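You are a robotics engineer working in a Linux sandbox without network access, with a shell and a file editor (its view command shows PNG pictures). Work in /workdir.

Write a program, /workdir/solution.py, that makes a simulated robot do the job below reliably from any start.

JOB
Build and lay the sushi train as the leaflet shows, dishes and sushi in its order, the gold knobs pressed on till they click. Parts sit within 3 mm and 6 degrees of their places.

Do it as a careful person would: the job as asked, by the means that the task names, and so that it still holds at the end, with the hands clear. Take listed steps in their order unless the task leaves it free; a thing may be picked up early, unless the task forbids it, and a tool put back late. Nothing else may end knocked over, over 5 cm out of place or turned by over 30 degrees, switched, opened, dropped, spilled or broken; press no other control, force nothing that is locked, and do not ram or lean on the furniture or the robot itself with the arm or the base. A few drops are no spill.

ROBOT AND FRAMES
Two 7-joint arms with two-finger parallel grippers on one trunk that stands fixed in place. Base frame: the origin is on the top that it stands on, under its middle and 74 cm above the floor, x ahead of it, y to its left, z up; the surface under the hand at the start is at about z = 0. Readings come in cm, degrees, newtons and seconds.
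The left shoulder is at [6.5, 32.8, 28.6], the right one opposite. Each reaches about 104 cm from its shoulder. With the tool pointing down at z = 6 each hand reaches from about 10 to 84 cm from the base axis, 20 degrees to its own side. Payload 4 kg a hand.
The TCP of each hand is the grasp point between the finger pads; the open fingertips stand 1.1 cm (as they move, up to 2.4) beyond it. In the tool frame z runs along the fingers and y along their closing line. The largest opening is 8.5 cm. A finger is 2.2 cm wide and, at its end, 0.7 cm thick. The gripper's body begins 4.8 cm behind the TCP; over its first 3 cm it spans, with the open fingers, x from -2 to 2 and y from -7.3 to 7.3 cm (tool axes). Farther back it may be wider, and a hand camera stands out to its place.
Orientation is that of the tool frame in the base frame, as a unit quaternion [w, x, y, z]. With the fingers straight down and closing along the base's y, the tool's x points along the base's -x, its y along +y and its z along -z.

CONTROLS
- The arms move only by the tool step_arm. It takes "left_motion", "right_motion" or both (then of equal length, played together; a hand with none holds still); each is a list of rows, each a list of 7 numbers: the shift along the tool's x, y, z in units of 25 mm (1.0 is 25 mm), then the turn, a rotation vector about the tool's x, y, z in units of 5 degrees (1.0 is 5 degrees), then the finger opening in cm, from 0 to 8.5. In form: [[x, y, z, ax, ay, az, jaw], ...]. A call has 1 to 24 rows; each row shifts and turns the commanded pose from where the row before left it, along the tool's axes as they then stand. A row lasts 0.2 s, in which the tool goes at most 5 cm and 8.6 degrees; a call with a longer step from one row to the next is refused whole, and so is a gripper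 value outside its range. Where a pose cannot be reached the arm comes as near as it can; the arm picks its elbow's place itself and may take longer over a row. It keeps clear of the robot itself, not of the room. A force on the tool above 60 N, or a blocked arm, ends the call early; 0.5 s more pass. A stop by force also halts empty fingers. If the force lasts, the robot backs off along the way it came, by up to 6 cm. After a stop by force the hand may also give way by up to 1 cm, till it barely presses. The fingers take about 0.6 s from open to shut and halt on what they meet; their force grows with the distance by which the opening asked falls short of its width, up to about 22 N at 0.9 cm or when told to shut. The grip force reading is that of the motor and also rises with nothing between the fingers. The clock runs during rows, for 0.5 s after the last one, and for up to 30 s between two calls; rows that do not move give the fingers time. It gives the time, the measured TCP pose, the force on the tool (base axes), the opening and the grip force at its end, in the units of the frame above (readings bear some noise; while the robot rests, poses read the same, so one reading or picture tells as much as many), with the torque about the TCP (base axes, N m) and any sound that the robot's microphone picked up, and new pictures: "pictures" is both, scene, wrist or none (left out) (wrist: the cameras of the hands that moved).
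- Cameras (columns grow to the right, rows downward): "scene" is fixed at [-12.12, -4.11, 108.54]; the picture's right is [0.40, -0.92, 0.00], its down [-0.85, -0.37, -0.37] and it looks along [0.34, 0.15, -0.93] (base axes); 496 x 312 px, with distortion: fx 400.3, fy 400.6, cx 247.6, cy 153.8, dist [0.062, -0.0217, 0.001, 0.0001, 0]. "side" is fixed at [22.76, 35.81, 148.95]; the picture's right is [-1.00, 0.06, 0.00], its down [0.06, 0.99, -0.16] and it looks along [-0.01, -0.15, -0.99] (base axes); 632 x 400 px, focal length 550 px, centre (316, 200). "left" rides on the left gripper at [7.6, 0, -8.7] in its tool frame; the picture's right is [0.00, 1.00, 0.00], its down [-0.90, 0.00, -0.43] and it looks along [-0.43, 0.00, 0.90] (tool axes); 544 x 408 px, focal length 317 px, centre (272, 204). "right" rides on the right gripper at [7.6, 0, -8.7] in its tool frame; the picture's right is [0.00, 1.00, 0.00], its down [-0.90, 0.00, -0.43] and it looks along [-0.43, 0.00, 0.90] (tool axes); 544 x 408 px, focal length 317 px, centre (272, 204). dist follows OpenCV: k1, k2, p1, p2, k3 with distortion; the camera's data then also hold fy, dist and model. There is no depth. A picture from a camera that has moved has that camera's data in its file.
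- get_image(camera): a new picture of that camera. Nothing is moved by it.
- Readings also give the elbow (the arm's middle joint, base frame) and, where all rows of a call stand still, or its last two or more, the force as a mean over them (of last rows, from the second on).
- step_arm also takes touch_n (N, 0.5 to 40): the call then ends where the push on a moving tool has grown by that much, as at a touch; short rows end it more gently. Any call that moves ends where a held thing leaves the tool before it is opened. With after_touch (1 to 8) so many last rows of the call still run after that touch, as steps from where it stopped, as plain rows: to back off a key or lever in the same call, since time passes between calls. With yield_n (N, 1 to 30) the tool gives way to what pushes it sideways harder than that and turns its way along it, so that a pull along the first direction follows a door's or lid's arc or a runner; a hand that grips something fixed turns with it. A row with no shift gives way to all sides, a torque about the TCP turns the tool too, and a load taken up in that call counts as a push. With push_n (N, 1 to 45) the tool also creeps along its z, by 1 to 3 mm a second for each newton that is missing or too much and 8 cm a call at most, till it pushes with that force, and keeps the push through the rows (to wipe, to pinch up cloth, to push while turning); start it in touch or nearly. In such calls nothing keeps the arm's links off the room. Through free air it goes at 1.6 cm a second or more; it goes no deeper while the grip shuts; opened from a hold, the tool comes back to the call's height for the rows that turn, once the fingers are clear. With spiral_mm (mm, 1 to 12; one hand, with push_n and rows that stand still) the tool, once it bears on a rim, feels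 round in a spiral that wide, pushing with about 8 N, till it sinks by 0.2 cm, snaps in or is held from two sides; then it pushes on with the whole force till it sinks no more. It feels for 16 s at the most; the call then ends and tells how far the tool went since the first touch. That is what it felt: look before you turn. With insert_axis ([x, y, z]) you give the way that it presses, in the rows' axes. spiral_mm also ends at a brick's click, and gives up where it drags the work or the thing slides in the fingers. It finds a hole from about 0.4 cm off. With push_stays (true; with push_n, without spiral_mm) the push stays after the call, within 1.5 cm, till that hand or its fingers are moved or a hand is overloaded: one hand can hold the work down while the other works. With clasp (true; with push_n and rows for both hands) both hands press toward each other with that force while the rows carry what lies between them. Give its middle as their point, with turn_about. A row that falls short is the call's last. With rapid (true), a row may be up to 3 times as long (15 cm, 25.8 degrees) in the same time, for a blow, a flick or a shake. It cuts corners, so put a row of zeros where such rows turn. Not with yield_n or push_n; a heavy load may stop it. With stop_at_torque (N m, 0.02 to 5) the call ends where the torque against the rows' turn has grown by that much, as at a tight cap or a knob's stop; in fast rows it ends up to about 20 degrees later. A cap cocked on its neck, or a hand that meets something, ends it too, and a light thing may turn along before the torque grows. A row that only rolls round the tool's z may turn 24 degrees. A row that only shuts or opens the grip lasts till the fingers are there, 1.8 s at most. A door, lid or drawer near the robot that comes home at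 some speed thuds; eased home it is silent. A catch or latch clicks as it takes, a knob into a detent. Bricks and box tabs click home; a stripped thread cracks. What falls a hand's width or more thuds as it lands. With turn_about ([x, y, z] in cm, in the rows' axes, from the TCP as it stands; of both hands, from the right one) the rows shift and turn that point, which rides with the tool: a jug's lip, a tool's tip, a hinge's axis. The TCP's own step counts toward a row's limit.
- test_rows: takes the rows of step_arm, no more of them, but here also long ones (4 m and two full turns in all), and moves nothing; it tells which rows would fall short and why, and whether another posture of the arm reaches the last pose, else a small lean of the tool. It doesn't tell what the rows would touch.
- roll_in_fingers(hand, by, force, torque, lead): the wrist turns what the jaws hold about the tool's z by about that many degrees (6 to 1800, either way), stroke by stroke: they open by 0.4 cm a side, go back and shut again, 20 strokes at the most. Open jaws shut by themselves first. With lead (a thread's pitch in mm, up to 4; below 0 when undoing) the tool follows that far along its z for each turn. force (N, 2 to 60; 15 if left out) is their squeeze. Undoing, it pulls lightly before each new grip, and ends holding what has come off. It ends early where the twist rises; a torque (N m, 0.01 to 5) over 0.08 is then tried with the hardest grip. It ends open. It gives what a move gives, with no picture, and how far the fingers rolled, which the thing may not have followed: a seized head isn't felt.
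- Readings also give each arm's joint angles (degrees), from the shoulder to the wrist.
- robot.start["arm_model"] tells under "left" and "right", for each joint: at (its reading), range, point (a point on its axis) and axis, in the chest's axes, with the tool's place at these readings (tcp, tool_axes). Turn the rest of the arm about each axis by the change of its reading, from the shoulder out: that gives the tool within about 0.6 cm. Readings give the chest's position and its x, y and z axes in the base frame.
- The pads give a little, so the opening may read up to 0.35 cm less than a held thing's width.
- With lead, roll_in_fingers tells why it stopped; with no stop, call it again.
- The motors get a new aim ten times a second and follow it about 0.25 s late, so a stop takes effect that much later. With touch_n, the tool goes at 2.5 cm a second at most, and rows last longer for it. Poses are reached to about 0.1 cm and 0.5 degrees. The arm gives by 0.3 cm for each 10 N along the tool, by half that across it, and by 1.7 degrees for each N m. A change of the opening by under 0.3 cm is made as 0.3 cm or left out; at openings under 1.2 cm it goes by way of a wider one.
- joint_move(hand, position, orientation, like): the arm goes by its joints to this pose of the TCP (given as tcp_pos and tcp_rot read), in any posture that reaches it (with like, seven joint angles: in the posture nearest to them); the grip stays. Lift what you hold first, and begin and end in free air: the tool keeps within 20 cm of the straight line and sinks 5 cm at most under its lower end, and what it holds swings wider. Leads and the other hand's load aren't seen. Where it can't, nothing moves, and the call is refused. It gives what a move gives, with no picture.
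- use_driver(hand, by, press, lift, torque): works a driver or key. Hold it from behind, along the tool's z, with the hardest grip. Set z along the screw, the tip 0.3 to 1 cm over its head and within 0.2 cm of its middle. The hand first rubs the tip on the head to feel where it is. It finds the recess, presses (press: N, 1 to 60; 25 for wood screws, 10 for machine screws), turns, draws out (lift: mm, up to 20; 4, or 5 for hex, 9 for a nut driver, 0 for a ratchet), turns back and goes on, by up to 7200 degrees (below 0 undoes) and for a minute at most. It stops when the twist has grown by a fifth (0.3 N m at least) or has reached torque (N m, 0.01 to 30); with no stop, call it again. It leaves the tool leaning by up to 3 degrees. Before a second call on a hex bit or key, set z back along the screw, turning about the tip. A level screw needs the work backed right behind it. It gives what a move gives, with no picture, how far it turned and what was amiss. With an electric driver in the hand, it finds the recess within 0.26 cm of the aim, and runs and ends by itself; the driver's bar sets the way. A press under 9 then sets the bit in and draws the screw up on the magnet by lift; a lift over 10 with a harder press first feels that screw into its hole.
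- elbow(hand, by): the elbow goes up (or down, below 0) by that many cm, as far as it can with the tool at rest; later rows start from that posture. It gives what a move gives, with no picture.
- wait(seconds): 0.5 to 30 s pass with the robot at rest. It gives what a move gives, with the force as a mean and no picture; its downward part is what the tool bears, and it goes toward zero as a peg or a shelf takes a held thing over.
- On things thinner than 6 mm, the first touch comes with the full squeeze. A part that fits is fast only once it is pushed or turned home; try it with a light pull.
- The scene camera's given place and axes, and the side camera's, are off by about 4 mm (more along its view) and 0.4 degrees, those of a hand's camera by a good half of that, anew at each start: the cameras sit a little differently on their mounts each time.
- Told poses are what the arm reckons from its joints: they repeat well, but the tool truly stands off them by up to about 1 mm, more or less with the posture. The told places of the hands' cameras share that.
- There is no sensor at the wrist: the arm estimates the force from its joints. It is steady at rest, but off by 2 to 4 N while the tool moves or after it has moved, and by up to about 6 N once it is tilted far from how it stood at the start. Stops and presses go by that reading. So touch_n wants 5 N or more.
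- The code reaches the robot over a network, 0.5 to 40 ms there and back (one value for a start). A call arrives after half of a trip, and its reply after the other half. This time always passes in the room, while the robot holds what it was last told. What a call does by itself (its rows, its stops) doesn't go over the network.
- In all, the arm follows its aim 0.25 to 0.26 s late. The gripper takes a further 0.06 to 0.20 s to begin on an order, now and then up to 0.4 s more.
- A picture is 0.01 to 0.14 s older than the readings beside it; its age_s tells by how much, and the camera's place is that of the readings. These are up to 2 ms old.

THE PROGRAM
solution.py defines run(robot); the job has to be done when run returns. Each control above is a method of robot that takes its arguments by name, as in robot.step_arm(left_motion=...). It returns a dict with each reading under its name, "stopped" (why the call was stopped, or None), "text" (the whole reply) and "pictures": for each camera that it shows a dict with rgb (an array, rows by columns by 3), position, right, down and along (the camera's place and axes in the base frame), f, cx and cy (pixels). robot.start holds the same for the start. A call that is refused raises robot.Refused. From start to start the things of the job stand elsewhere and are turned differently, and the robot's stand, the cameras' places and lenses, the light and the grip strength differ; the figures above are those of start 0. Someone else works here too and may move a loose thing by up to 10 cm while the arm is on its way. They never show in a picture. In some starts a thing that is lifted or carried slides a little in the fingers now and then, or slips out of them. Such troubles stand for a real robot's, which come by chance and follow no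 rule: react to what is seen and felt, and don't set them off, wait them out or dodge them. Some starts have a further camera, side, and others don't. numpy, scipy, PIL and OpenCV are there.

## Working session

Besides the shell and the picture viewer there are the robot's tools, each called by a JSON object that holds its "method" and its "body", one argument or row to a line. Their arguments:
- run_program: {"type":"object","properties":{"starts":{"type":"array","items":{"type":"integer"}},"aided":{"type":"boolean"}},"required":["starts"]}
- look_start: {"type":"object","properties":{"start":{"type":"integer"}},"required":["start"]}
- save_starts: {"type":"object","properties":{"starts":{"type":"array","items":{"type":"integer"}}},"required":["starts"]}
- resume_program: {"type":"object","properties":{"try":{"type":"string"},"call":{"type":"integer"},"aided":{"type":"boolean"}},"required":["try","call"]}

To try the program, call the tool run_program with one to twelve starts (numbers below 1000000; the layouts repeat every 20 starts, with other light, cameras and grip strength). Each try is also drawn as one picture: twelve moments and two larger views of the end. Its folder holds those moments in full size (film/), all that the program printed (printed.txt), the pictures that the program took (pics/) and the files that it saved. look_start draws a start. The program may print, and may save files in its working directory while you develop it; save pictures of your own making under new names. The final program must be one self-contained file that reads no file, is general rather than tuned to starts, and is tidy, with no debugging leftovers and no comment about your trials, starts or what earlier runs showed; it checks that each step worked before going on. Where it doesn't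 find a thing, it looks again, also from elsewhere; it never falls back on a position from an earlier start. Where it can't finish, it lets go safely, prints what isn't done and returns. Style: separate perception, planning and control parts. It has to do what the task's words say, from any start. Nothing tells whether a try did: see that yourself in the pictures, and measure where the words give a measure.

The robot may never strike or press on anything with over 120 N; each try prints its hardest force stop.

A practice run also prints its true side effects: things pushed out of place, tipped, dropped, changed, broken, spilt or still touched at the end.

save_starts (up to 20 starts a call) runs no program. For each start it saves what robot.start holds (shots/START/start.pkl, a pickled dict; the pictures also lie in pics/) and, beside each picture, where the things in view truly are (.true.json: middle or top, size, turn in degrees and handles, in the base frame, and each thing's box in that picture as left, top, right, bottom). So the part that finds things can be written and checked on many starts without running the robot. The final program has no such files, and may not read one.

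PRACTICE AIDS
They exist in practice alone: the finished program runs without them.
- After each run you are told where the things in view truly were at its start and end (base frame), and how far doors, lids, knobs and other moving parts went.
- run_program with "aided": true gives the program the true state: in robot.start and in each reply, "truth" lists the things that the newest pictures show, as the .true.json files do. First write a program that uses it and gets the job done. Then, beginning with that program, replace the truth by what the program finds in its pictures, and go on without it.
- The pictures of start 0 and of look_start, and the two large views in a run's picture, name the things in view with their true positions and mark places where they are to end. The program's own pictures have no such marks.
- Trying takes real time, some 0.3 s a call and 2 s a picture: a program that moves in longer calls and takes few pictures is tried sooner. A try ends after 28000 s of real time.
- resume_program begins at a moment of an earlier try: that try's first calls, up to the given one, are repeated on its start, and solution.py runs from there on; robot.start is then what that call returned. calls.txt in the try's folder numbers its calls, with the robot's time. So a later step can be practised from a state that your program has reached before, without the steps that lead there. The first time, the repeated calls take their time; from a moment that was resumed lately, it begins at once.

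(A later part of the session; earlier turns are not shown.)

```bash
cd /workdir && ls && wc -l src/*.py && ls runs | tail -10
```

```text
ba.py
belt.pkl
beltE.pkl
build.sh
carry.pkl
col2.pkl
data.py
dev.py
ed.py
events.txt
fake.py
fing.py
gmm.py
gt.py
knobs.pkl
lg.py
log.pkl
mock.py
mont.py
old
pics
runs
shots
solution.py
src
start0
t1.py
t10.py
t11.py
t12.py
t13.py
t14.py
t15.py
t16.py
t17.py
t18.py
t19.py
t2.py
t20.py
t21.py
t22.py
t23.py
t24.py
t25.py
t26.py
t27.py
t28.py
t29.py
t3.py
t30.py
t31.py
t32.py
t33.py
t34.py
t35.py
t36.py
t37.py
t38.py
t39.py
t4.py
t5.py
t6.py
t7.py
t8.py
t9.py
v
x
    24 src/00_head.py
   147 src/10_geometry.py
   138 src/20_robot_model.py
    36 src/30_site_model.py
   175 src/35_part_model.py
   259 src/40_views.py
   116 src/45_paints.py
   242 src/50_finding.py
    68 src/52_contours.py
   121 src/55_eyes.py
   382 src/60_planning.py
    93 src/70_control.py
   401 src/75_skills.py
    95 src/80_job.py
  2297 total
024_start27
025_start27
026_start27
027_start27
028_start27
029_start37
030_start24
030_start27
030_start32
030_start33
```

```bash
cd /workdir && cat src/80_job.py src/75_skills.py
```

```text
# ======================================================================================
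# The job
# ======================================================================================

Step = namedtuple('Step', 'part place travel slack')
Step.__doc__ = """place: the part's final pose in the base's frame; travel: how far it slides in to get there;
slack: how far off it may be seen to sit."""

MENU = (('red', 'egg'), ('blue', 'carrot'), ('white', 'roll'), ('green', 'beetroot'), ('black', 'cucumber'))
POST_TOP, DISH_FLOOR = DECK_TOP + POST.height, 7.0
ATTEMPTS, ROUNDS = 20, 3


def leaflet_steps():
    """The leaflet's steps in their order; its dishes and sushi run from left to right."""
    def step(name, kind, spot, foot, mouth, slack=1.0):
        return Step(Part(name, kind), shift(*spot, foot + kind.height / 2) @ turn('z', 90), mouth - foot, slack)

    posts = (('left', (0, POST_Y)), ('right', (0, -POST_Y)))
    steps = [step('soy flask', FLASK, (0, 0), DECK_TOP, DECK_TOP + 0.4)]
    steps += [step(f'{side} post', POST, spot, DECK_TOP, SOCKET_TOP) for side, spot in posts]
    steps += [step(f'{side} sleeve', SLEEVE, spot, SOCKET_TOP, POST_TOP) for side, spot in posts]
    steps += [step('sign', SIGN, (0, 0), SOCKET_TOP + SLEEVE.height, POST_TOP)]
    steps += [step(f'{side} knob', KNOB, spot, POST_TOP - 1.2, POST_TOP) for side, spot in posts]
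    for (paint, _), seat in zip(MENU, SEATS):
        steps.append(step(f'{paint} dish', dish_kind(paint), seat, BELT_TOP, SEAT_TOP, 0.27))
    for (_, sushi), seat in zip(MENU, SEATS):
        kind = ROLL if sushi == 'roll' else nigiri_kind(sushi)
        steps.append(step(f'{sushi} sushi', kind, seat, DISH_FLOOR, DISH_FLOOR, 0.21))
    return steps


def advance(worker, step):
    """Do the next thing that brings a part nearer to its place."""
    part = step.part
    if not part.inspected and (tilt_of(part.pose) > 1 or worker.scene.near_step(part, part.pose)):
        worker.inspect(part)
    elif tilt_of(part.pose) > 1:
        worker.set_upright(part)
    else:
        try:
            worker.fit(step)
        except NoWay:
            if worker.grasp:
                raise
            worker.set_upright(part)
            return
        if part.kind is KNOB:
            worker.press_home(part)
        worker.check_place(step)


def carry_out(worker, step):
    """Work at a step until it is seen to be done, or the attempts are used up."""
    part, near = step.part, None
    for _ in range(ATTEMPTS):
        if part.done:
            return
        try:
            worker.put_aside()
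            if worker.eyes.missing():
                worker.search(near)
            if part.pose is None:
                raise Setback(f'the {part.name} is not found')
            near = origin(part.pose)
            advance(worker, step)
        except Setback as setback:
            print(f'{part.name}: {setback}')
            part.inspected &= not isinstance(setback, NoWay)
            if part.pose is None:
                near = origin(worker.arms.tool(worker.last_hand))
    if not part.done:
        raise Setback(f'the {part.name} could not be put in its place')


def run(robot):
    scene, steps = Scene(), leaflet_steps()
    scene.parts = [step.part for step in steps]
    worker = Worker(robot, scene)
    try:
        worker.get_to_know_site()
        for _ in range(ROUNDS):
            for step in steps:
                carry_out(worker, step)
            worker.review(steps)
            if all(part.done for part in scene.parts):
                break
    except Setback as setback:
        print(f'giving up: {setback}')
    if scene.board is not None:
        worker.withdraw()
    undone = [part.name for part in scene.parts if not part.done]
    for doubt in worker.doubts:
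        print(doubt)
    print('not done: ' + ', '.join(undone) if undone else 'the sushi train is built and laid')
# ======================================================================================
# Control: looking, picking and placing
# ======================================================================================

SURVEYS = (((10, 33), (-12, 33), (-13, 4), (13, 9)),
           ((0, 43), (-18, 19), (0, 0), (15, 22)),
           ((-20, 40), (-22, 3), (-2, 18), (16, 42)))
TRIAL_OFFSETS = np.array([(0, 0), (1, 0), (-1, 0), (0, 0.9), (0, -0.9), (2, 0), (-2, 0), (1, 0.9), (-1, -0.9),
                          (1, -0.9), (-1, 0.9), (3, 0), (-3, 0), (0, 1.8), (0, -1.8), (4.3, 0), (-4.3, 0)]) * 0.14


class Worker:
    """The skills of the two hands. Each leaves the hands in free air, also when it fails."""

    def __init__(self, robot, scene):
        self.scene, self.arms = scene, Arms(robot)
        self.eyes = Eyes(self.arms, scene)
        self.planner = Planner(scene, self.arms, self.parked_joints)
        self.router = Planner(scene, self.arms, self.arms.joints)
        self.parkings, self.last_hand, self.doubts = {}, HANDS[0], []
        self.grasp = self.gripped = None

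    # ---- getting about

    def parked_joints(self, hand):
        return self.parkings[hand].joints if hand in self.parkings else None

    def move(self, stance):
        """Swing along a clear route, with whatever the hand holds."""
        spheres = hand_spheres(self.arms.width(stance.hand))
        loaded = self.grasp and self.grasp.hand == stance.hand
        if loaded:
            spheres = np.vstack([spheres, load_spheres(self.grasp.part.kind, self.grasp.hold)])
        for node in self.router.route(stance, spheres):
            self.arms.swing(node)
            if loaded:
                self.check_hold()

    def park(self, hand):
        self.parkings[hand] = self.planner.parking(hand)
        if distance(self.arms.tool(hand), self.parkings[hand].tool) > 1:
            self.move(self.parkings[hand])

    def go(self, stance):
        """Get the other hand out of the way, then move."""
        self.park(other(stance.hand))
        self.last_hand = stance.hand
        self.move(stance)

    def rise(self, hand, height=HOVER, **options):
        self.arms.glide(hand, raised(self.arms.tool(hand), height), 1.5, **options)

    # ---- looking

    def shoot(self, hand):
        self.arms.pause(hand, pictures='wrist')
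        return self.eyes.shot(hand)

    def look(self, stance):
        self.go(stance)
        return self.eyes.note(self.shoot(stance.hand))

    def survey(self, targets, hands):
        """Shots from well above these points, and above their mirror images on the right half of the board."""
        for hand in hands:
            for x, y in targets:
                target = apply(self.scene.board, [x, SIDE[hand] * y, BOARD_TOP])
                for _ in range(2):
                    try:
                        self.go(self.planner.viewpoint(target, 29, (hand,), 8, (160, 180, 200)))
                    except Setback:
                        continue
                    yield self.shoot(hand)
                    break

    def get_to_know_site(self):
        """Find the board, then look the whole work place over with both hands."""
        arms, eyes = self.arms, self.eyes
        shots = [eyes.shot(hand) for hand in HANDS]
        for hand in HANDS:
            if arms.height(hand) > 25:
                arms.glide(hand, raised(arms.tool(hand), 24 - arms.height(hand)), 4.0, pictures='scene')
        for _ in range(3):
            if eyes.overview():
                break
            for hand in HANDS:
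                arms.glide(hand, shift(0, 6 * SIDE[hand]) @ arms.tool(hand), pictures='scene', touch_n=10)
        else:
            raise Setback('the green board is not seen')
        for targets in SURVEYS:
            shots += self.survey(targets, HANDS[::-1])
            try:
                return eyes.learn_site(shots)
            except Setback as setback:
                print(f'looking again, as {setback}')
        raise Setback('the work place is not recognised')

    def search(self, near=None):
        """Look for the parts whose place is unknown: first round a point, then all over."""
        eyes = self.eyes
        eyes.find(CLEAR)
        if near is not None and eyes.missing():
            self.arms.set_jaw(self.last_hand, OPEN)
            self.look(self.planner.viewpoint(np.r_[near[:2], BOARD_TOP], 27, best_slant=5))
            eyes.find(CLEAR)
        for targets in SURVEYS:
            if eyes.missing():
                for shot in self.survey(targets, (self.last_hand, other(self.last_hand))):
                    eyes.note(shot)
                    eyes.find(CLEAR)
                    if not eyes.missing():
                        return
                eyes.find(FOUND)

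    def inspect(self, part):
        """Look closely at a part from two sides, to tell how it lies."""
        centre, reach = origin(part.pose), 17 + 4 * (part.radius > 3)
        first = self.planner.viewpoint(centre, reach, best_slant=25, part=part)
        sights = [self.look(first)]
        if part.pose is not None:
            seen_from = centre - origin(sights[0].view.camera)
            sights.append(self.look(self.planner.viewpoint(centre, reach, (first.hand,), 35, apart=[seen_from], part=part)))
        if part.pose is None:
            raise Setback(f'the {part.name} is not where it was seen')
        self.eyes.inspect(part, sights)
        part.inspected = True

    # ---- picking

    def pick(self, grasp, lift=HOVER):
        """Take a part, after a last look from right above it."""
        arms, part, hand = self.arms, grasp.part, grasp.hand
        arms.set_jaw(hand, grasp.opening)
        sight = self.look(grasp.hover)
        planned = raised(grasp.hover.tool, -HOVER) @ grasp.hold
        pose = None if part.pose is None else self.eyes.track(part, planned, self.eyes.sights[-3:] if tilt_of(planned) > 1 else [sight])
        if pose is None:
            part.pose, self.eyes.sights = None, [sight]
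            raise Setback(f'the {part.name} is not where it was seen')
        if distance(pose, planned) > 0.7:
            part.pose, part.inspected = pose, False
            raise Setback(f'the {part.name} is a little off from where it was seen')
        tool = pose @ inverse(grasp.hold)
        self.eyes.forget()
        arms.glide(hand, raised(tool, min(HOVER - 0.5, 3.5)), 1.5)
        self.close_on(grasp, tool, raised(tool, HOVER))
        self.rise(hand, lift)
        self.check_hold()

    def close_on(self, grasp, tool, retreat):
        """Bring the open fingers round a part and close them; if that fails, go back."""
        arms, part, hand = self.arms, grasp.part, grasp.hand
        part.inspected = False
        blocked = arms.glide(hand, tool, 0.4, touch_n=7) and distance(arms.tool(hand), tool) > 0.2
        if not blocked:
            if part.kind.squeeze:
                arms.set_jaw(hand, grasp.width - part.kind.squeeze)
            else:
                arms.close_softly(hand, grasp.width)
            self.gripped = self.shoot(hand)
            if arms.holds(hand, grasp.width):
                miss = inverse(arms.tool(hand)) @ tool
                hold = shift(miss[0, 3], 0, miss[2, 3]) @ turn('y', rotation_between(np.eye(4), miss)[1]) @ grasp.hold
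                self.grasp, part.pose = grasp._replace(hold=hold), None
                return
            arms.set_jaw(hand, grasp.opening)
        arms.glide(hand, retreat, 1.5)
        raise Setback(f'the fingers {"were blocked at" if blocked else "missed"} the {part.name}')

    def check_hold(self):
        grasp = self.grasp
        if not self.arms.holds(grasp.hand, grasp.width):
            self.grasp = None
            self.eyes.forget()
            raise Setback(f'the {grasp.part.name} has slipped out of the fingers')

    # ---- placing

    def carry(self, placements, rise):
        """Take the held part to a stance above the best placement that the arm gets to."""
        for _ in range(4):
            stance = self.planner.delivery(self.grasp, placements, rise)
            try:
                self.go(stance)
                return stance
            except Barred as barred:
                print(f'trying another posture, as {barred}')
        raise Setback('the arm does not get to the place')

    def release(self, pose, lift=HOVER):
        """Let go of the held part, which should then be at a pose, and lift the hand clear."""
        grasp, self.grasp = self.grasp, None
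        self.arms.set_jaw(grasp.hand, max(grasp.width + RELEASE, 1.5))
        grasp.part.pose = levelled(grasp.part.kind, pose)
        self.eyes.forget()
        self.rise(grasp.hand, lift)

    def set_down(self, placements):
        """Put the held part down on the board."""
        grasp, arms = self.grasp, self.arms
        tool = raised(self.carry(placements, HOVER).tool, -HOVER)
        if not arms.glide(grasp.hand, raised(tool, 1.2), 0.8, touch_n=8):
            arms.lower(grasp.hand, raised(tool, -0.1 if grasp.part.is_food else -0.5))
        pose = tool @ grasp.hold
        if tilt_of(pose) < 45:
            pose = shift(*pose[:2, 3], BOARD_TOP + grasp.part.kind.height / 2) @ turn('z', heading_of(pose[:3, 0]))
        self.release(pose)

    def hand_over(self):
        """Pass the sign from the hand that holds it by its edges to the other, which takes it by its faces."""
        arms, given = self.arms, self.grasp
        part, giver, taker, width = given.part, given.hand, other(given.hand), SIGN.grips[0].width
        offer, hold = self.planner.handover(given)
        self.go(offer)
        pose = arms.tool(giver) @ given.hold
        arms.set_jaw(taker, width + 2.5)
        hover = self.router.stance(taker, (pose @ inverse(hold) @ shift(z=-HOVER))[None])
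        try:
            part.pose = pose
            self.move(hover)
            part.pose = None
            seen = Judge(part, [self.eyes.note(self.shoot(taker))], self.scene, origin(pose)).polished(pose)
            self.check_hold()
            if seen.quality > FOUND:
                pose = seen.pose
            self.close_on(Grasp(part, taker, hold, width, width + 2.5, hover), pose @ inverse(hold), hover.tool)
            arms.set_jaw(giver, given.width + 1.6)
            arms.glide(giver, arms.tool(giver) @ shift(z=-HOVER), 1.5)
            part.pose = pose
            self.park(giver)
        finally:
            part.pose = None
        self.check_hold()

    def draw_out(self, part):
        """Press lightly on a part with the shut fingers and draw it into the open."""
        arms, (stance, way) = self.arms, self.planner.dragging(part)
        hand, top = stance.hand, raised(stance.tool, -HOVER)
        arms.set_jaw(hand, 0)
        self.go(stance)
        arms.glide(hand, raised(top, 1.2), 1.0, touch_n=8)
        arms.lower(hand, raised(top, -0.5))
        arms.glide(hand, shift(*way) @ arms.tool(hand), 0.3, push_n=6)
        self.rise(hand)
        arms.set_jaw(hand, OPEN)
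        part.pose, part.inspected, part.dragged = shift(*way) @ part.pose, False, True
        self.eyes.forget()

    def set_upright(self, part):
        """Stand a part up on a free spot of the board, or at least bring it a step nearer to that."""
        near, placements = origin(part.pose), None
        try:
            if part.kind is SIGN and tilt_of(part.pose) > 45:
                grasp = self.planner.grasp(part, end_grips(SIGN), spares=SPARES[:1 + part.dragged])
            else:
                grasp, placements = self.planner.righting(part)
        except NoWay:
            return self.draw_out(part)
        self.pick(grasp)
        if placements is None:
            self.hand_over()
        self.set_down(placements or self.planner.restings(part, near))

    def feel_in(self, seat, travel):
        """Lower the held part into the mouth of its place; where it meets the rim, try a little beside."""
        arms, hand = self.arms, self.grasp.hand
        bite, ways = min(travel + 0.3, 1.2), turn('z', heading_of(seat[:3, 1]) - 90)[:3, :2]
        for offset in TRIAL_OFFSETS[:None if travel > 1 else 7]:
            aim = shift(*ways @ offset) @ seat
            arms.glide(hand, raised(aim, travel + 0.45), 0.6, touch_n=8)
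            depth = bite - arms.lower(hand, raised(aim, travel - bite))
            self.check_hold()
            if depth > min(travel / 2, 0.75):
                return aim
            self.rise(hand, 0.4)
        arms.glide(hand, raised(seat, travel + 2))
        raise Setback(f'the {self.grasp.part.name} does not go into its place')

    def aim(self, stance):
        """Look at the held part and at the base below it; tells by what the base differs from the plan.

        A part that has slid in the fingers is to be gripped anew, except for a post, which would not stand alone.
        """
        grasp, planned = self.grasp, self.scene.base
        part, shot = grasp.part, self.shoot(stance.hand)
        self.check_hold()
        if part.kind is not POST and part.regrips < 3 and self.eyes.has_slid(grasp, self.gripped, shot):
            part.regrips += 1
            raise Setback(f'the {part.name} has slid in the fingers')
        self.eyes.fit_base(self.eyes.note(shot, placed(shot.tool @ grasp.hold, part.kind.solids)))
        return self.scene.base @ inverse(planned)

    def fit(self, step):
        """Pick a part up and put it into its place on the base."""
        arms, scene, part = self.arms, self.scene, step.part
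        rise = max(step.travel, 0.5) + 2.5
        beside = distance(part.pose, scene.base @ step.place) < step.travel + 1
        grasp = self.planner.grasp(part, part.kind.grips, fittings(part.kind, scene.base @ step.place), rise)
        self.pick(grasp, max(HOVER, rise * beside))
        stance = self.carry(fittings(part.kind, scene.base @ step.place), rise)
        hand, seat = stance.hand, self.aim(stance) @ raised(stance.tool, -rise)
        arms.sounds = ''
        if step.travel:
            seat = self.feel_in(seat, step.travel)
        if arms.height(hand) > seat[2, 3] + 1.2:
            arms.glide(hand, raised(seat, 0.9), 0.6, touch_n=8)
        if part.kind is KNOB:
            arms.lower(hand, raised(seat, -0.5), force=14)
        elif part.is_food or step.travel > 1:
            arms.lower(hand, raised(seat, 0.0 if part.is_food else -0.3))
        self.check_hold()
        self.release(scene.base @ step.place, max(HOVER, rise - part.kind.height / 2))

    def press_home(self, knob):
        """Press a knob down on its post with the shut fingers, ever more firmly, until it has clicked."""
        arms, hand = self.arms, self.last_hand
        top = apply(knob.pose, [0, 0, KNOB.height / 2 + fingertip(0)])
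        tool = shift(*top) @ turn('z', heading_of(arms.tool(hand)[:3, 1]) - 90) @ DOWN
        for force in (30, 36, 40):
            if 'snap' not in arms.sounds:
                arms.set_jaw(hand, 0)
                arms.glide(hand, raised(tool, 1.2), 1.0, touch_n=8)
                arms.lower(hand, raised(tool, -force / 14), 0.18, force)
                arms.glide(hand, raised(tool, 3.0))
        if 'snap' not in arms.sounds:
            self.doubts.append(f'the {knob.name} was pressed, but did not click')

    # ---- checking

    def sits(self, step, sight, leeway=0.0):
        """Whether a sight shows a part in its place; if it shows the part beside that, its pose is corrected."""
        part, goal = step.part, self.scene.base @ step.place
        pose = self.eyes.seen_at(part, goal, sight)
        part.inspected = pose is not None
        if pose is None:
            return False
        twist = abs(wrap(heading_of(pose[:3, 0]) - heading_of(goal[:3, 0]))) * part.is_food
        fits = distance(pose, goal) < step.slack + leeway and twist < 4 + 20 * leeway
        part.pose = goal if fits else pose
        return fits

    def look_at_base(self, spot, reach, **options):
        sight = self.look(self.planner.viewpoint(apply(self.scene.base, spot), reach, **options))
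        self.eyes.fit_base(sight)
        return sight

    def check_place(self, step):
        """See whether a part that was just let go sits in its place."""
        step.part.done = True
        sight = self.eyes.note(self.shoot(self.last_hand))
        self.eyes.fit_base(sight)
        if not self.sits(step, sight):
            self.check_closely(step)

    def check_closely(self, step):
        """Look at a part's place from nearby. One that is not seen there is done unless it is found elsewhere."""
        part, goal = step.part, self.scene.base @ step.place
        part.done = self.sits(step, self.look_at_base(origin(step.place), 16 + part.radius, part=part))
        if not part.done and not part.inspected:
            part.pose = None
            self.search(origin(goal))
            if part.pose is None or distance(part.pose, goal) < 1.0:
                part.pose, part.done = goal, True
                self.doubts.append(f'the {part.name} is not clearly seen in its place')

    def review(self, steps):
        """Look the whole work over from in front, and closely at whatever leaves a doubt."""
        sights = []
        for y in (7, -7):
            sights.append((self.look_at_base([-2, y, 8], 23, best_slant=25), self.scene.base))
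        for step in steps:
            for sight, self.scene.base in sorted(sights, key=lambda pair: distance(pair[0].view.camera, step.part.pose)):
                if self.sits(step, sight, 0.12):
                    break
            else:
                self.check_closely(step)

    def put_aside(self):
        """Set down whatever is held, the way it is held."""
        if self.grasp:
            self.check_hold()
            grasp, tool = self.grasp, self.arms.tool(self.grasp.hand)
            try:
                self.set_down(self.planner.restings(grasp.part, origin(tool)))
            except NoWay:
                self.set_down(self.planner.restings(grasp.part, origin(tool), (DOWN @ grasp.hold)[2, :3]))

    def withdraw(self):
        """Let go safely and take both hands clear."""
        for action in (self.put_aside, self.put_straight_down, lambda: self.park(self.last_hand),
                       lambda: self.park(other(self.last_hand))):
            try:
                action()
            except Setback as setback:
                print(f'while withdrawing: {setback}')

    def put_straight_down(self):
        if self.grasp:
            hand, tool = self.grasp.hand, self.arms.tool(self.grasp.hand)
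            self.arms.lower(hand, moved_to(tool, [*tool[:2, 3], 2.5]), 0.5)
            self.release(self.arms.tool(hand) @ self.grasp.hold)
```

```bash
cd /workdir && cat src/55_eyes.py src/52_contours.py src/70_control.py x/log.py lg.py
```

```text
# ======================================================================================
# Perception: keeping the scene up to date
# ======================================================================================

Shot = namedtuple('Shot', 'hand picture tool solids')
Shot.__doc__ = """A picture of a hand's camera, with the tool's pose and the pieces of the robot that it may show."""

CLEAR, GONE = 0.38, -0.45


class Eyes:
    """Turns pictures into knowledge of the scene. It keeps the sights taken since anything last moved."""

    def __init__(self, arms, scene):
        self.arms, self.scene = arms, scene
        self.mounts, self.gains, self.sights = {}, {}, []

    def overview(self):
        """Find the board roughly with whichever of the fixed cameras shows it."""
        solids = TRUNK + MOUNTS + [solid for hand in HANDS for solid in arm_solids(hand, self.arms.joints(hand))]
        for name in ('scene', 'side'):
            picture = self.arms.reply['pictures'].get(name)
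            board = None if picture is None else find_board(View(picture, told_camera(picture), solids))
            if board is not None:
                self.scene.board = self.scene.base = board
                self.scene.leaflet = board @ shift(BOARD_HALF[0] + 1.5)
                return True
        return False

    def shot(self, hand):
        picture = self.arms.reply['pictures'][hand]
        tool = moved_to(told_camera(picture) @ inverse(CAMERA_MOUNT), origin(self.arms.tool(hand)))
        solids = (placed(tool, finger_solids(self.arms.width(hand))) + TRUNK + MOUNTS
                  + arm_solids(hand, self.arms.joints(hand))[:1]
                  + arm_solids(other(hand), self.arms.joints(other(hand))))
        return Shot(hand, picture, tool, solids)

    def view(self, shot):
        return View(shot.picture, shot.tool @ self.mounts[shot.hand], shot.solids)

    def learn_site(self, shots):
        """Calibrate both cameras and find board, leaflet, base and parts, from shots taken with open jaws."""
        scene = self.scene
        for hand in HANDS:
            pictures = [shot.picture for shot in shots if shot.hand == hand]
            self.mounts[hand] = calibrate_camera(pictures, self.arms.width(hand))
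        views = [self.view(shot) for shot in shots]
        scene.board = scene.base = fit_board(views, scene.board)
        scene.leaflet = find_leaflet(views, scene.board)
        bases = [base for base in (fit_base(view, scene.base) for view in views) if base is not None]
        if not bases:
            raise Setback('the belt base is not seen')
        scene.base = min(bases, key=lambda base: distance(base, np.mean(bases, 0)))
        for hand in HANDS:
            self.gains[hand] = white_balance([v for v, shot in zip(views, shots) if shot.hand == hand], scene.board)
        self.sights = [Sight(view, self.gains[shot.hand], scene) for view, shot in zip(views, shots)]
        self.find(FOUND)

    def note(self, shot, held=()):
        """Take in a new shot; loose parts that it does not show where they were are looked for afresh.

        held: the solids of a part in the hand.
        """
        view = self.view(shot._replace(solids=shot.solids + list(held)))
        sight = Sight(view, self.gains[shot.hand], self.scene)
        self.sights = self.sights[-12:] + [sight]
        for part in self.scene.others():
            if not part.done and view.shows(origin(part.pose)) and self.is_gone(part, sight):
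                part.pose, self.sights = None, [sight]
        return sight

    def is_gone(self, part, sight):
        judge = Judge(part, [sight], self.scene, origin(part.pose))
        match = judge.match(part.pose)
        return match.area > 300 and match.quality < GONE and judge.tracked(part.pose).quality < GONE

    def forget(self):
        """Drop the sights, as something has been moved."""
        self.sights = []

    def missing(self):
        return [part for part in self.scene.parts if part.pose is None]

    def find(self, least):
        find_parts(self.missing(), self.sights, self.scene, least)

    def inspect(self, part, sights):
        """Work out how a part lies, from close sights of it."""
        match = inspect_part(part, sights, self.scene)
        part.pose = levelled(part.kind, match.pose)
        if match.quality < FOUND / 2:
            part.pose, self.sights = None, self.sights[-1:]
            raise Setback(f'the {part.name} is not where it was seen')

    def track(self, part, pose, sights):
        """The exact pose of a part that lies about as given, or None if it is not there."""
        if tilt_of(pose) < 1 and self.scene.level(origin(pose)) > BOARD_TOP:
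            return self.seen_at(part, pose, sights[-1])
        match = Judge(part, sights, self.scene, origin(pose)).tracked(pose)
        return match.pose if match.quality > FOUND / 2 else None

    def fit_base(self, sight):
        """Bring the base's pose into line with what a hand sees from where it is."""
        solids = [solid for part in self.scene.others() for solid in part.solids()]
        base = fit_base(sight.view, self.scene.base, solids)
        if base is not None:
            self.scene.base = base

    def has_slid(self, grasp, gripped, shot):
        """Whether a part lies otherwise in the fingers than in the shot taken when it was gripped."""
        before, after = self.view(gripped), self.view(shot)
        corners = cv2.convexHull(np.int32(before.project(apply(gripped.tool @ grasp.hold, grasp.part.hull))))
        covered = cv2.fillConvexPoly(np.zeros(before.image.shape[:2], np.uint8), corners, 1)
        in_front = after.depths(self.scene.things()) < after.depth_of(origin(shot.tool @ grasp.hold))
        return has_moved(before, after, grown(covered, 2) & ~before.hidden() & ~grown(in_front, 3))

    def seen_at(self, part, pose, sight):
        """The exact pose of a part that stands about as given, by its contour; None if the sight does not show it."""
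        tracing = trace(part, pose, sight.view, self.scene)
        quality = Judge(part, [sight], self.scene, origin(pose)).match(tracing.pose).quality
        return tracing.pose if tracing.fit + 0.25 * quality > 0.19 else None
# ======================================================================================
# Perception: contours of parts
# ======================================================================================

Tracing = namedtuple('Tracing', 'pose fit')
Tracing.__doc__ = """fit: how well a part's contour lies on a picture's edges; about 0.4 where it is, 0.1 elsewhere."""


def contour(part, eye):
    """Short pieces (n x 2 x 3) of the edges that a part shows to an eye, all in its own frame.

    These are its silhouette, its sharp bends, the borders of its paints and the rings drawn on its flat faces.
    """
    edges, previous = [], None
    for lower, upper, paint in part.kind.lofts:
        if len(lower) > 2:
            ahead, above = np.roll(lower, -1, 0), np.roll(upper, -1, 0)
            normals = unit(np.cross(above - lower, upper - ahead))
            front = ((eye - lower) * normals).sum(1) > 0
            edges.append(np.stack([lower, upper], 1)[front != np.roll(front, 1)])
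            if previous and previous[0] is lower:
                bends = (normals * previous[2]).sum(1)
                sharp = (bends < 0.7) | (bends > 0.9999) | (paint != previous[1])
                edges.append(np.stack([lower, ahead], 1)[(front != previous[3]) | (front & sharp)])
            previous = upper, paint, normals, front
        elif paint == 'ink card':
            edges.append(np.stack([lower, upper])[np.tile(lower[0, 2] * eye[2] > 0, 2)])
    lines = [np.linspace(*edge, 2 + int(np.linalg.norm(edge[1] - edge[0]) / 0.15)) for edge in np.concatenate(edges)]
    return np.concatenate([np.stack([line[:-1], line[1:]], 1) for line in lines])


def edge_field(view):
    """For each pixel, the direction of its edge as a vector of twice its angle; a clear edge has a length near 1."""
    across, down = (cv2.Sobel(np.sqrt(view.image), -1, *way, scale=1 / 8) for way in ((1, 0), (0, 1)))
    field = np.dstack([(down ** 2 - across ** 2).sum(-1), -2 * (across * down).sum(-1)])
    strength = np.sqrt((across ** 2 + down ** 2).sum(-1))
    nearby = cv2.dilate(strength, np.ones((5, 5)))
    return field / (nearby ** 2 + 0.012 ** 2)[..., None]


def trace(part, pose, view, scene, reach=0.6):
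    """Lay the contour of a part on a view's edges, by sliding and turning it a little on the level."""
    taller = [solid for other in scene.others(part) for solid in other.solids()
              if other.pose[2, 3] + other.kind.height / 2 > pose[2, 3] + part.kind.height / 2 + 0.5]
    plain = np.float32(~(view.hidden() | grown(view.depths(taller) < view.depth_of(origin(pose)), 2)))
    pieces = contour(part, apply(inverse(pose), origin(view.camera)))
    starts, ends = (view.project(apply(pose, pieces[:, k])) for k in (0, 1))
    lengths, angles = np.linalg.norm(ends - starts, axis=1), 2 * np.radians(heading_of(ends - starts))
    weights = lengths * (sample(plain, (starts + ends) / 2) > 0.99)
    ways = np.c_[np.cos(angles), np.sin(angles)] * weights[:, None] / max(weights.sum() + 10, 0.4 * lengths.sum())
    field, steps = edge_field(view) * plain[..., None], np.linspace(-reach, reach, 19)
    twists = np.linspace(-15, 15, 7) * reach / part.radius ** 0.5 if part.kind.period else np.zeros(1)
    x, y, twist = np.array(list(product(steps, steps, twists))).T
    for scale in (1, 0.15):
        poses = moved_to(turn('z', scale * twist) @ pose, origin(shift(scale * x, scale * y) @ pose))
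        fits = (sample(field, view.project(apply(poses, pieces.mean(1)))) * ways).sum((1, 2))
        pose = poses[fits.argmax()]
    return Tracing(pose, fits.max())


def has_moved(before, after, mask):
    """Whether the edges that one view shows within a mask lie higher or lower in another."""
    shifts = np.arange(-30, 31)
    first = edge_field(before)[rows, columns]
    second = edge_field(after)[np.clip(rows + shifts[:, None], 0, len(mask) - 1), columns]
    agreement = (first * second).sum((1, 2)) / np.sqrt((first ** 2).sum() * (second ** 2).sum((1, 2)) + 1)
    return agreement[np.abs(shifts) > 3].max() > agreement[np.abs(shifts) < 2].max() + 0.04
# ======================================================================================
# Control: moving the arms and the grippers
# ======================================================================================

class Arms:
    """Commands to the robot, and its latest readings."""

    def __init__(self, robot):
        self.robot, self.reply = robot, dict(robot.start)
        self.jaw = {hand: OPEN for hand in HANDS}
        self.refused, self.trail = ({hand: [] for hand in HANDS} for _ in range(2))
        self.sounds = ''

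    def call(self, control, **arguments):
        try:
            reply = getattr(self.robot, control)(**arguments)
        except self.robot.Refused as refusal:
            raise Setback(f'{control} was refused: {refusal}')
        self.reply.update(reply)
        self.sounds += ' ' + str(reply.get('heard') or '')
        return reply['stopped']

    def tool(self, hand):
        w, x, y, z = self.reply[hand + '_tcp_rot']
        return shift(*self.reply[hand + '_tcp_pos']) @ spin(Rotation.from_quat([x, y, z, w]).as_rotvec(degrees=True))

    def joints(self, hand):
        return np.array(self.reply[hand + '_joint angles'], float)

    def width(self, hand):
        return self.reply[hand + '_grip_width']

    def height(self, hand):
        return self.reply[hand + '_tcp_pos'][2]

    def holds(self, hand, width):
        """Whether the fingers press on something of about this width; a faint force is read more than once."""
        for _ in range(3):
            if self.reply[hand + '_gripper_force'] > 0.55:
                return 0.6 * width < self.width(hand) < width + 0.4
            self.pause(hand)
        return False

    def play(self, hand, rows, **options):
        """Send rows of a shift and a turn in the tool's axes; tells why they were stopped, if they were."""
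        rows = [[*map(float, np.r_[row[:3] / 2.5, row[3:] / 5]), float(self.jaw[hand])] for row in np.array(rows)]
        return self.call('step_arm', **{hand + '_motion': rows}, **options)

    def rows_to(self, hand, goal, step):
        start = self.tool(hand)
        way, twist = origin(goal) - origin(start), rotation_between(start, goal)
        count = int(np.clip(np.ceil(max(np.linalg.norm(way) / step, np.linalg.norm(twist) / 7)), 1, 23))
        return [np.r_[way @ (start @ spin(twist * k / count))[:3, :3], twist] / count for k in range(count)]

    def glide(self, hand, goal, step=2.5, **options):
        """Move the tool along a straight line."""
        return self.play(hand, self.rows_to(hand, goal, step) + [np.zeros(6)], **options)

    def pause(self, hand, rows=1, **options):
        return self.play(hand, np.zeros((rows, 6)), **options)

    def lower(self, hand, goal, step=0.15, force=5.0, **options):
        """Move towards a pose until the hand feels a touch; tells how far above the pose it stopped."""
        self.glide(hand, goal, step, touch_n=force, **options)
        return self.height(hand) - goal[2, 3]

    def swing(self, stance):
        """Move by the joints into a stance."""
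        x, y, z, w = Rotation.from_matrix(stance.tool[:3, :3]).as_quat().tolist()
        try:
            stopped = self.call('joint_move', hand=stance.hand, position=origin(stance.tool).tolist(),
                                orientation=[w, x, y, z], like=stance.joints.tolist())
        except Setback as refusal:
            stopped = refusal
        if stopped:
            self.refused[stance.hand].append(stance.joints)
            raise Barred(f'the {stance.hand} arm did not get there: {stopped}')
        self.trail[stance.hand].append(stance)

    def set_jaw(self, hand, opening, **options):
        self.jaw[hand] = float(np.clip(opening, 0, OPEN))
        self.pause(hand, 2, **options)

    def close_softly(self, hand, width):
        """Bring the jaws just clear of something soft, then close them by the smallest step that they make."""
        aim = clear = width + 0.17
        for _ in range(4):
            self.set_jaw(hand, aim + 0.5)
            self.set_jaw(hand, aim)
            if abs(self.width(hand) - clear) < 0.055:
                self.set_jaw(hand, self.width(hand) - 0.24)
                return
            aim += 0.7 * (clear - self.width(hand))
import pickle, sys, time
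np.set_printoptions(precision=2, suppress=True, linewidth=200)
LOG, W = [], []
def ev(*a):
    with open('events.txt', 'a') as f:
        print(f"{W[0].arms.reply['clock']:6.1f}", *a, file=f)
_print = print
def print(*a, **k):
    _print(*a, **k)
    if 'file' not in k and W: ev('##', *a)
def wrapm(cls, name, after=None, before=None):
    f = getattr(cls, name)
    def g(s, *a, **k):
        if before: before(s, *a, **k)
        r = f(s, *a, **k)
        if after: after(s, r, *a, **k)
        return r
    setattr(cls, name, g)
def stack():
    f = sys._getframe(); n = []
    while f: n.append(f.f_code.co_name); f = f.f_back
    return [x for x in n if x in vars(Worker) and x not in ('shoot', 'look')]
def log_shot(e, shot, hand):
    w = W[0]; r = w.arms.reply; p = dict(shot.picture); p['png'] = cv2.imencode('.png', p.pop('rgb'))[1].tobytes(); g = w.grasp
    p.update(tag=stack(), hand=hand, tool=shot.tool, solids=[tuple(s) for s in shot.solids], width=r[hand + '_grip_width'], truth=r.get('truth'), clock=r['clock'],
             board=w.scene.board, base=w.scene.base, leaflet=w.scene.leaflet, poses=[(q.name, q.pose, q.done) for q in w.scene.parts],
             held=g and (g.part.name, g.hand, g.hold), mounts=dict(e.mounts), gains=dict(e.gains), step=CUR[0])
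    with open('log.pkl', 'ab') as f: pickle.dump(p, f)
    LOG.append(0)
CUR = [None]
wrapm(Worker, '__init__', lambda s, r, *a: W.append(s))
wrapm(Eyes, 'shot', log_shot)
def B(p): return None if p is None else (origin(p) - origin(W[0].scene.board) * [1, 1, 0]).round(2)
wrapm(Eyes, 'learn_site', lambda s, r, *a: ev('site', origin(s.scene.board), round(heading_of(s.scene.base[:3, 0]), 2), [(p.name, None if p.pose is None else round(tilt_of(p.pose))) for p in s.scene.parts if p.pose is None or tilt_of(p.pose) > 1]))
wrapm(Eyes, 'inspect', lambda s, r, p, *a: ev('inspect', p.name, B(p.pose), round(tilt_of(p.pose)), f'#{len(LOG)-1}'))
wrapm(Worker, 'search', before=lambda s, *a: ev('search', [p.name for p in s.eyes.missing()], f'#{len(LOG)}'))
wrapm(Worker, 'pick', before=lambda s, g, *a: ev('pick', g.part.name, g.hand, B(g.part.pose), 'tilt', round(tilt_of(g.part.pose)), 'lean', round(180 - tilt_of(g.hover.tool)), 'open', round(g.opening - g.width, 1), f'#{len(LOG)}'),
      after=lambda s, r, g, *a: ev('   got', s.arms.width(g.hand), s.arms.reply[g.hand + '_gripper_force']))
wrapm(Eyes, 'has_slid', lambda s, r, *a: r and ev('   slid', f'#{len(LOG)-1}'))
wrapm(Arms, 'lower', lambda s, r, h, *a, **k: ev('   lower', round(r, 2), 'F', s.reply[h + '_contact_force'], 'stop' if s.reply['stopped'] else '', s.sounds.strip()))
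SEEN = [None]
wrapm(Eyes, 'seen_at', lambda s, r, p, g, si: SEEN.__setitem__(0, None if r is None else ((origin(r) - origin(g))[:2], round(wrap(heading_of(r[:3, 0]) - heading_of(g[:3, 0])), 1))))
def log_place(s, r, step, sight, leeway=0):
    if not (r and leeway): ev('   sits' + ' review' * bool(leeway), step.part.name, r, SEEN[0], f'#{len(LOG)-1}', f'cpu{time.process_time():.0f}')
wrapm(Worker, 'sits', log_place)
def log_swing(s, stance):
    with open('swings.txt', 'a') as f: _print(s.reply['clock'], stance.hand, *s.joints(stance.hand), *stance.joints.round(1), file=f)
wrapm(Arms, 'swing', before=log_swing)
wrapm(Worker, 'draw_out', lambda s, r, p: ev('drawn', p.name, B(p.pose)))
wrapm(Worker, 'hand_over', lambda s, r: ev('handed over'))
wrapm(Arms, 'close_softly', lambda s, r, h, w: ev('   soft', s.jaw[h], s.width(h)))
def log_call(s, r, control, **k):
    if (r and 'as much as was asked' not in r) or s.reply.get('heard'): ev('   !', control, r, s.reply.pop('heard', None))
wrapm(Arms, 'call', log_call)
_carry_out = carry_out
def carry_out(worker, step):
    CUR[0] = step.part.name; _carry_out(worker, step)
_run = run
def run(robot):
    _run(robot)
    import resource
    ev('end', resource.getrusage(0).ru_maxrss // 1024, 'MB', len(LOG), 'shots')
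"""Reading the logs of whole tries."""
from dev import *
import solution as S, sys, time
def read(run):
    L=[]
    with open(f'/workdir/runs/{run}/log.pkl','rb') as f:
        while True:
            try: L.append(pickle.load(f))
            except EOFError: break
    for p in L: p['mounts']=L[-1]['mounts']; p['gains']=L[-1]['gains']
    return L
def shot(p): return S.Shot(p['hand'],dict(p,rgb=dec(p)),p['tool'],[S.Solid(*s) for s in p['solids']])
def view(p): s=shot(p); return S.View(s.picture,s.tool@p['mounts'][s.hand],s.solids)
_ST=None
def scene(p,L=None):
    global _ST
    _ST=_ST or S.leaflet_steps(); sc=S.Scene(); sc.board,sc.base,sc.leaflet=p['board'],p['base'],p['leaflet']; sc.parts=[s.part for s in _ST]; sc.steps={s.part.name:s for s in _ST}
    for q,(n,pose,done) in zip(sc.parts,p['poses']): q.pose,q.done=pose,done
    return sc
def bgr(v,g=.7): return (255*v.image[...,::-1]**g).astype(np.uint8).copy()
def outline(im,v,part,pose,k=1,org=(0,0),col=(255,0,255)):
    for lo,up,_ in part.kind.lofts:
        if len(lo)==2 or np.ptp(up,axis=0).max()>.1: cv2.polylines(im,[np.int32(((v.project(S.apply(pose,up))-org)*k-.5)*8)],True,col,1,cv2.LINE_AA,3)
def crop(v,part,pose,half=64,k=1.25,text='',more=()):
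    c=v.project(S.origin(pose)).astype(int); im=cv2.getRectSubPix(bgr(v),(2*half,2*half),(c[0]-.5,c[1]-.5)); im=cv2.resize(im,None,fx=k,fy=k,interpolation=cv2.INTER_CUBIC)
    o=im.copy(); outline(o,v,part,pose,k,c-half)
    for P in more: outline(o,v,part,P,k,c-half,(0,255,0))
    im=cv2.addWeighted(im,.6,o,.4,0); cv2.putText(im,text,(0,10),0,.38,(255,255,255)); return im
if __name__=='__main__':
    L=read(sys.argv[1]); I=[]
    for k in map(int,sys.argv[2:]):
        p=L[k]; v=view(p); sc=scene(p); im=bgr(v)
        o=im.copy()
        for q in sc.others(): outline(o,v,q,q.pose)
        if p['held']: outline(o,v,sc.steps[p['held'][0]].part,p['tool']@p['held'][2],col=(0,255,0)) if p['held'][1]==p['hand'] else 0
        im=cv2.addWeighted(im,.55,o,.45,0); cv2.putText(im,f"{k} {p['tag'][:1]} {p['step']}",(0,12),0,.5,(255,255,255)); I.append(im)
    mont(I,min(len(I),2 if len(I)<5 else 3),1 if len(I)<5 else .8)
```

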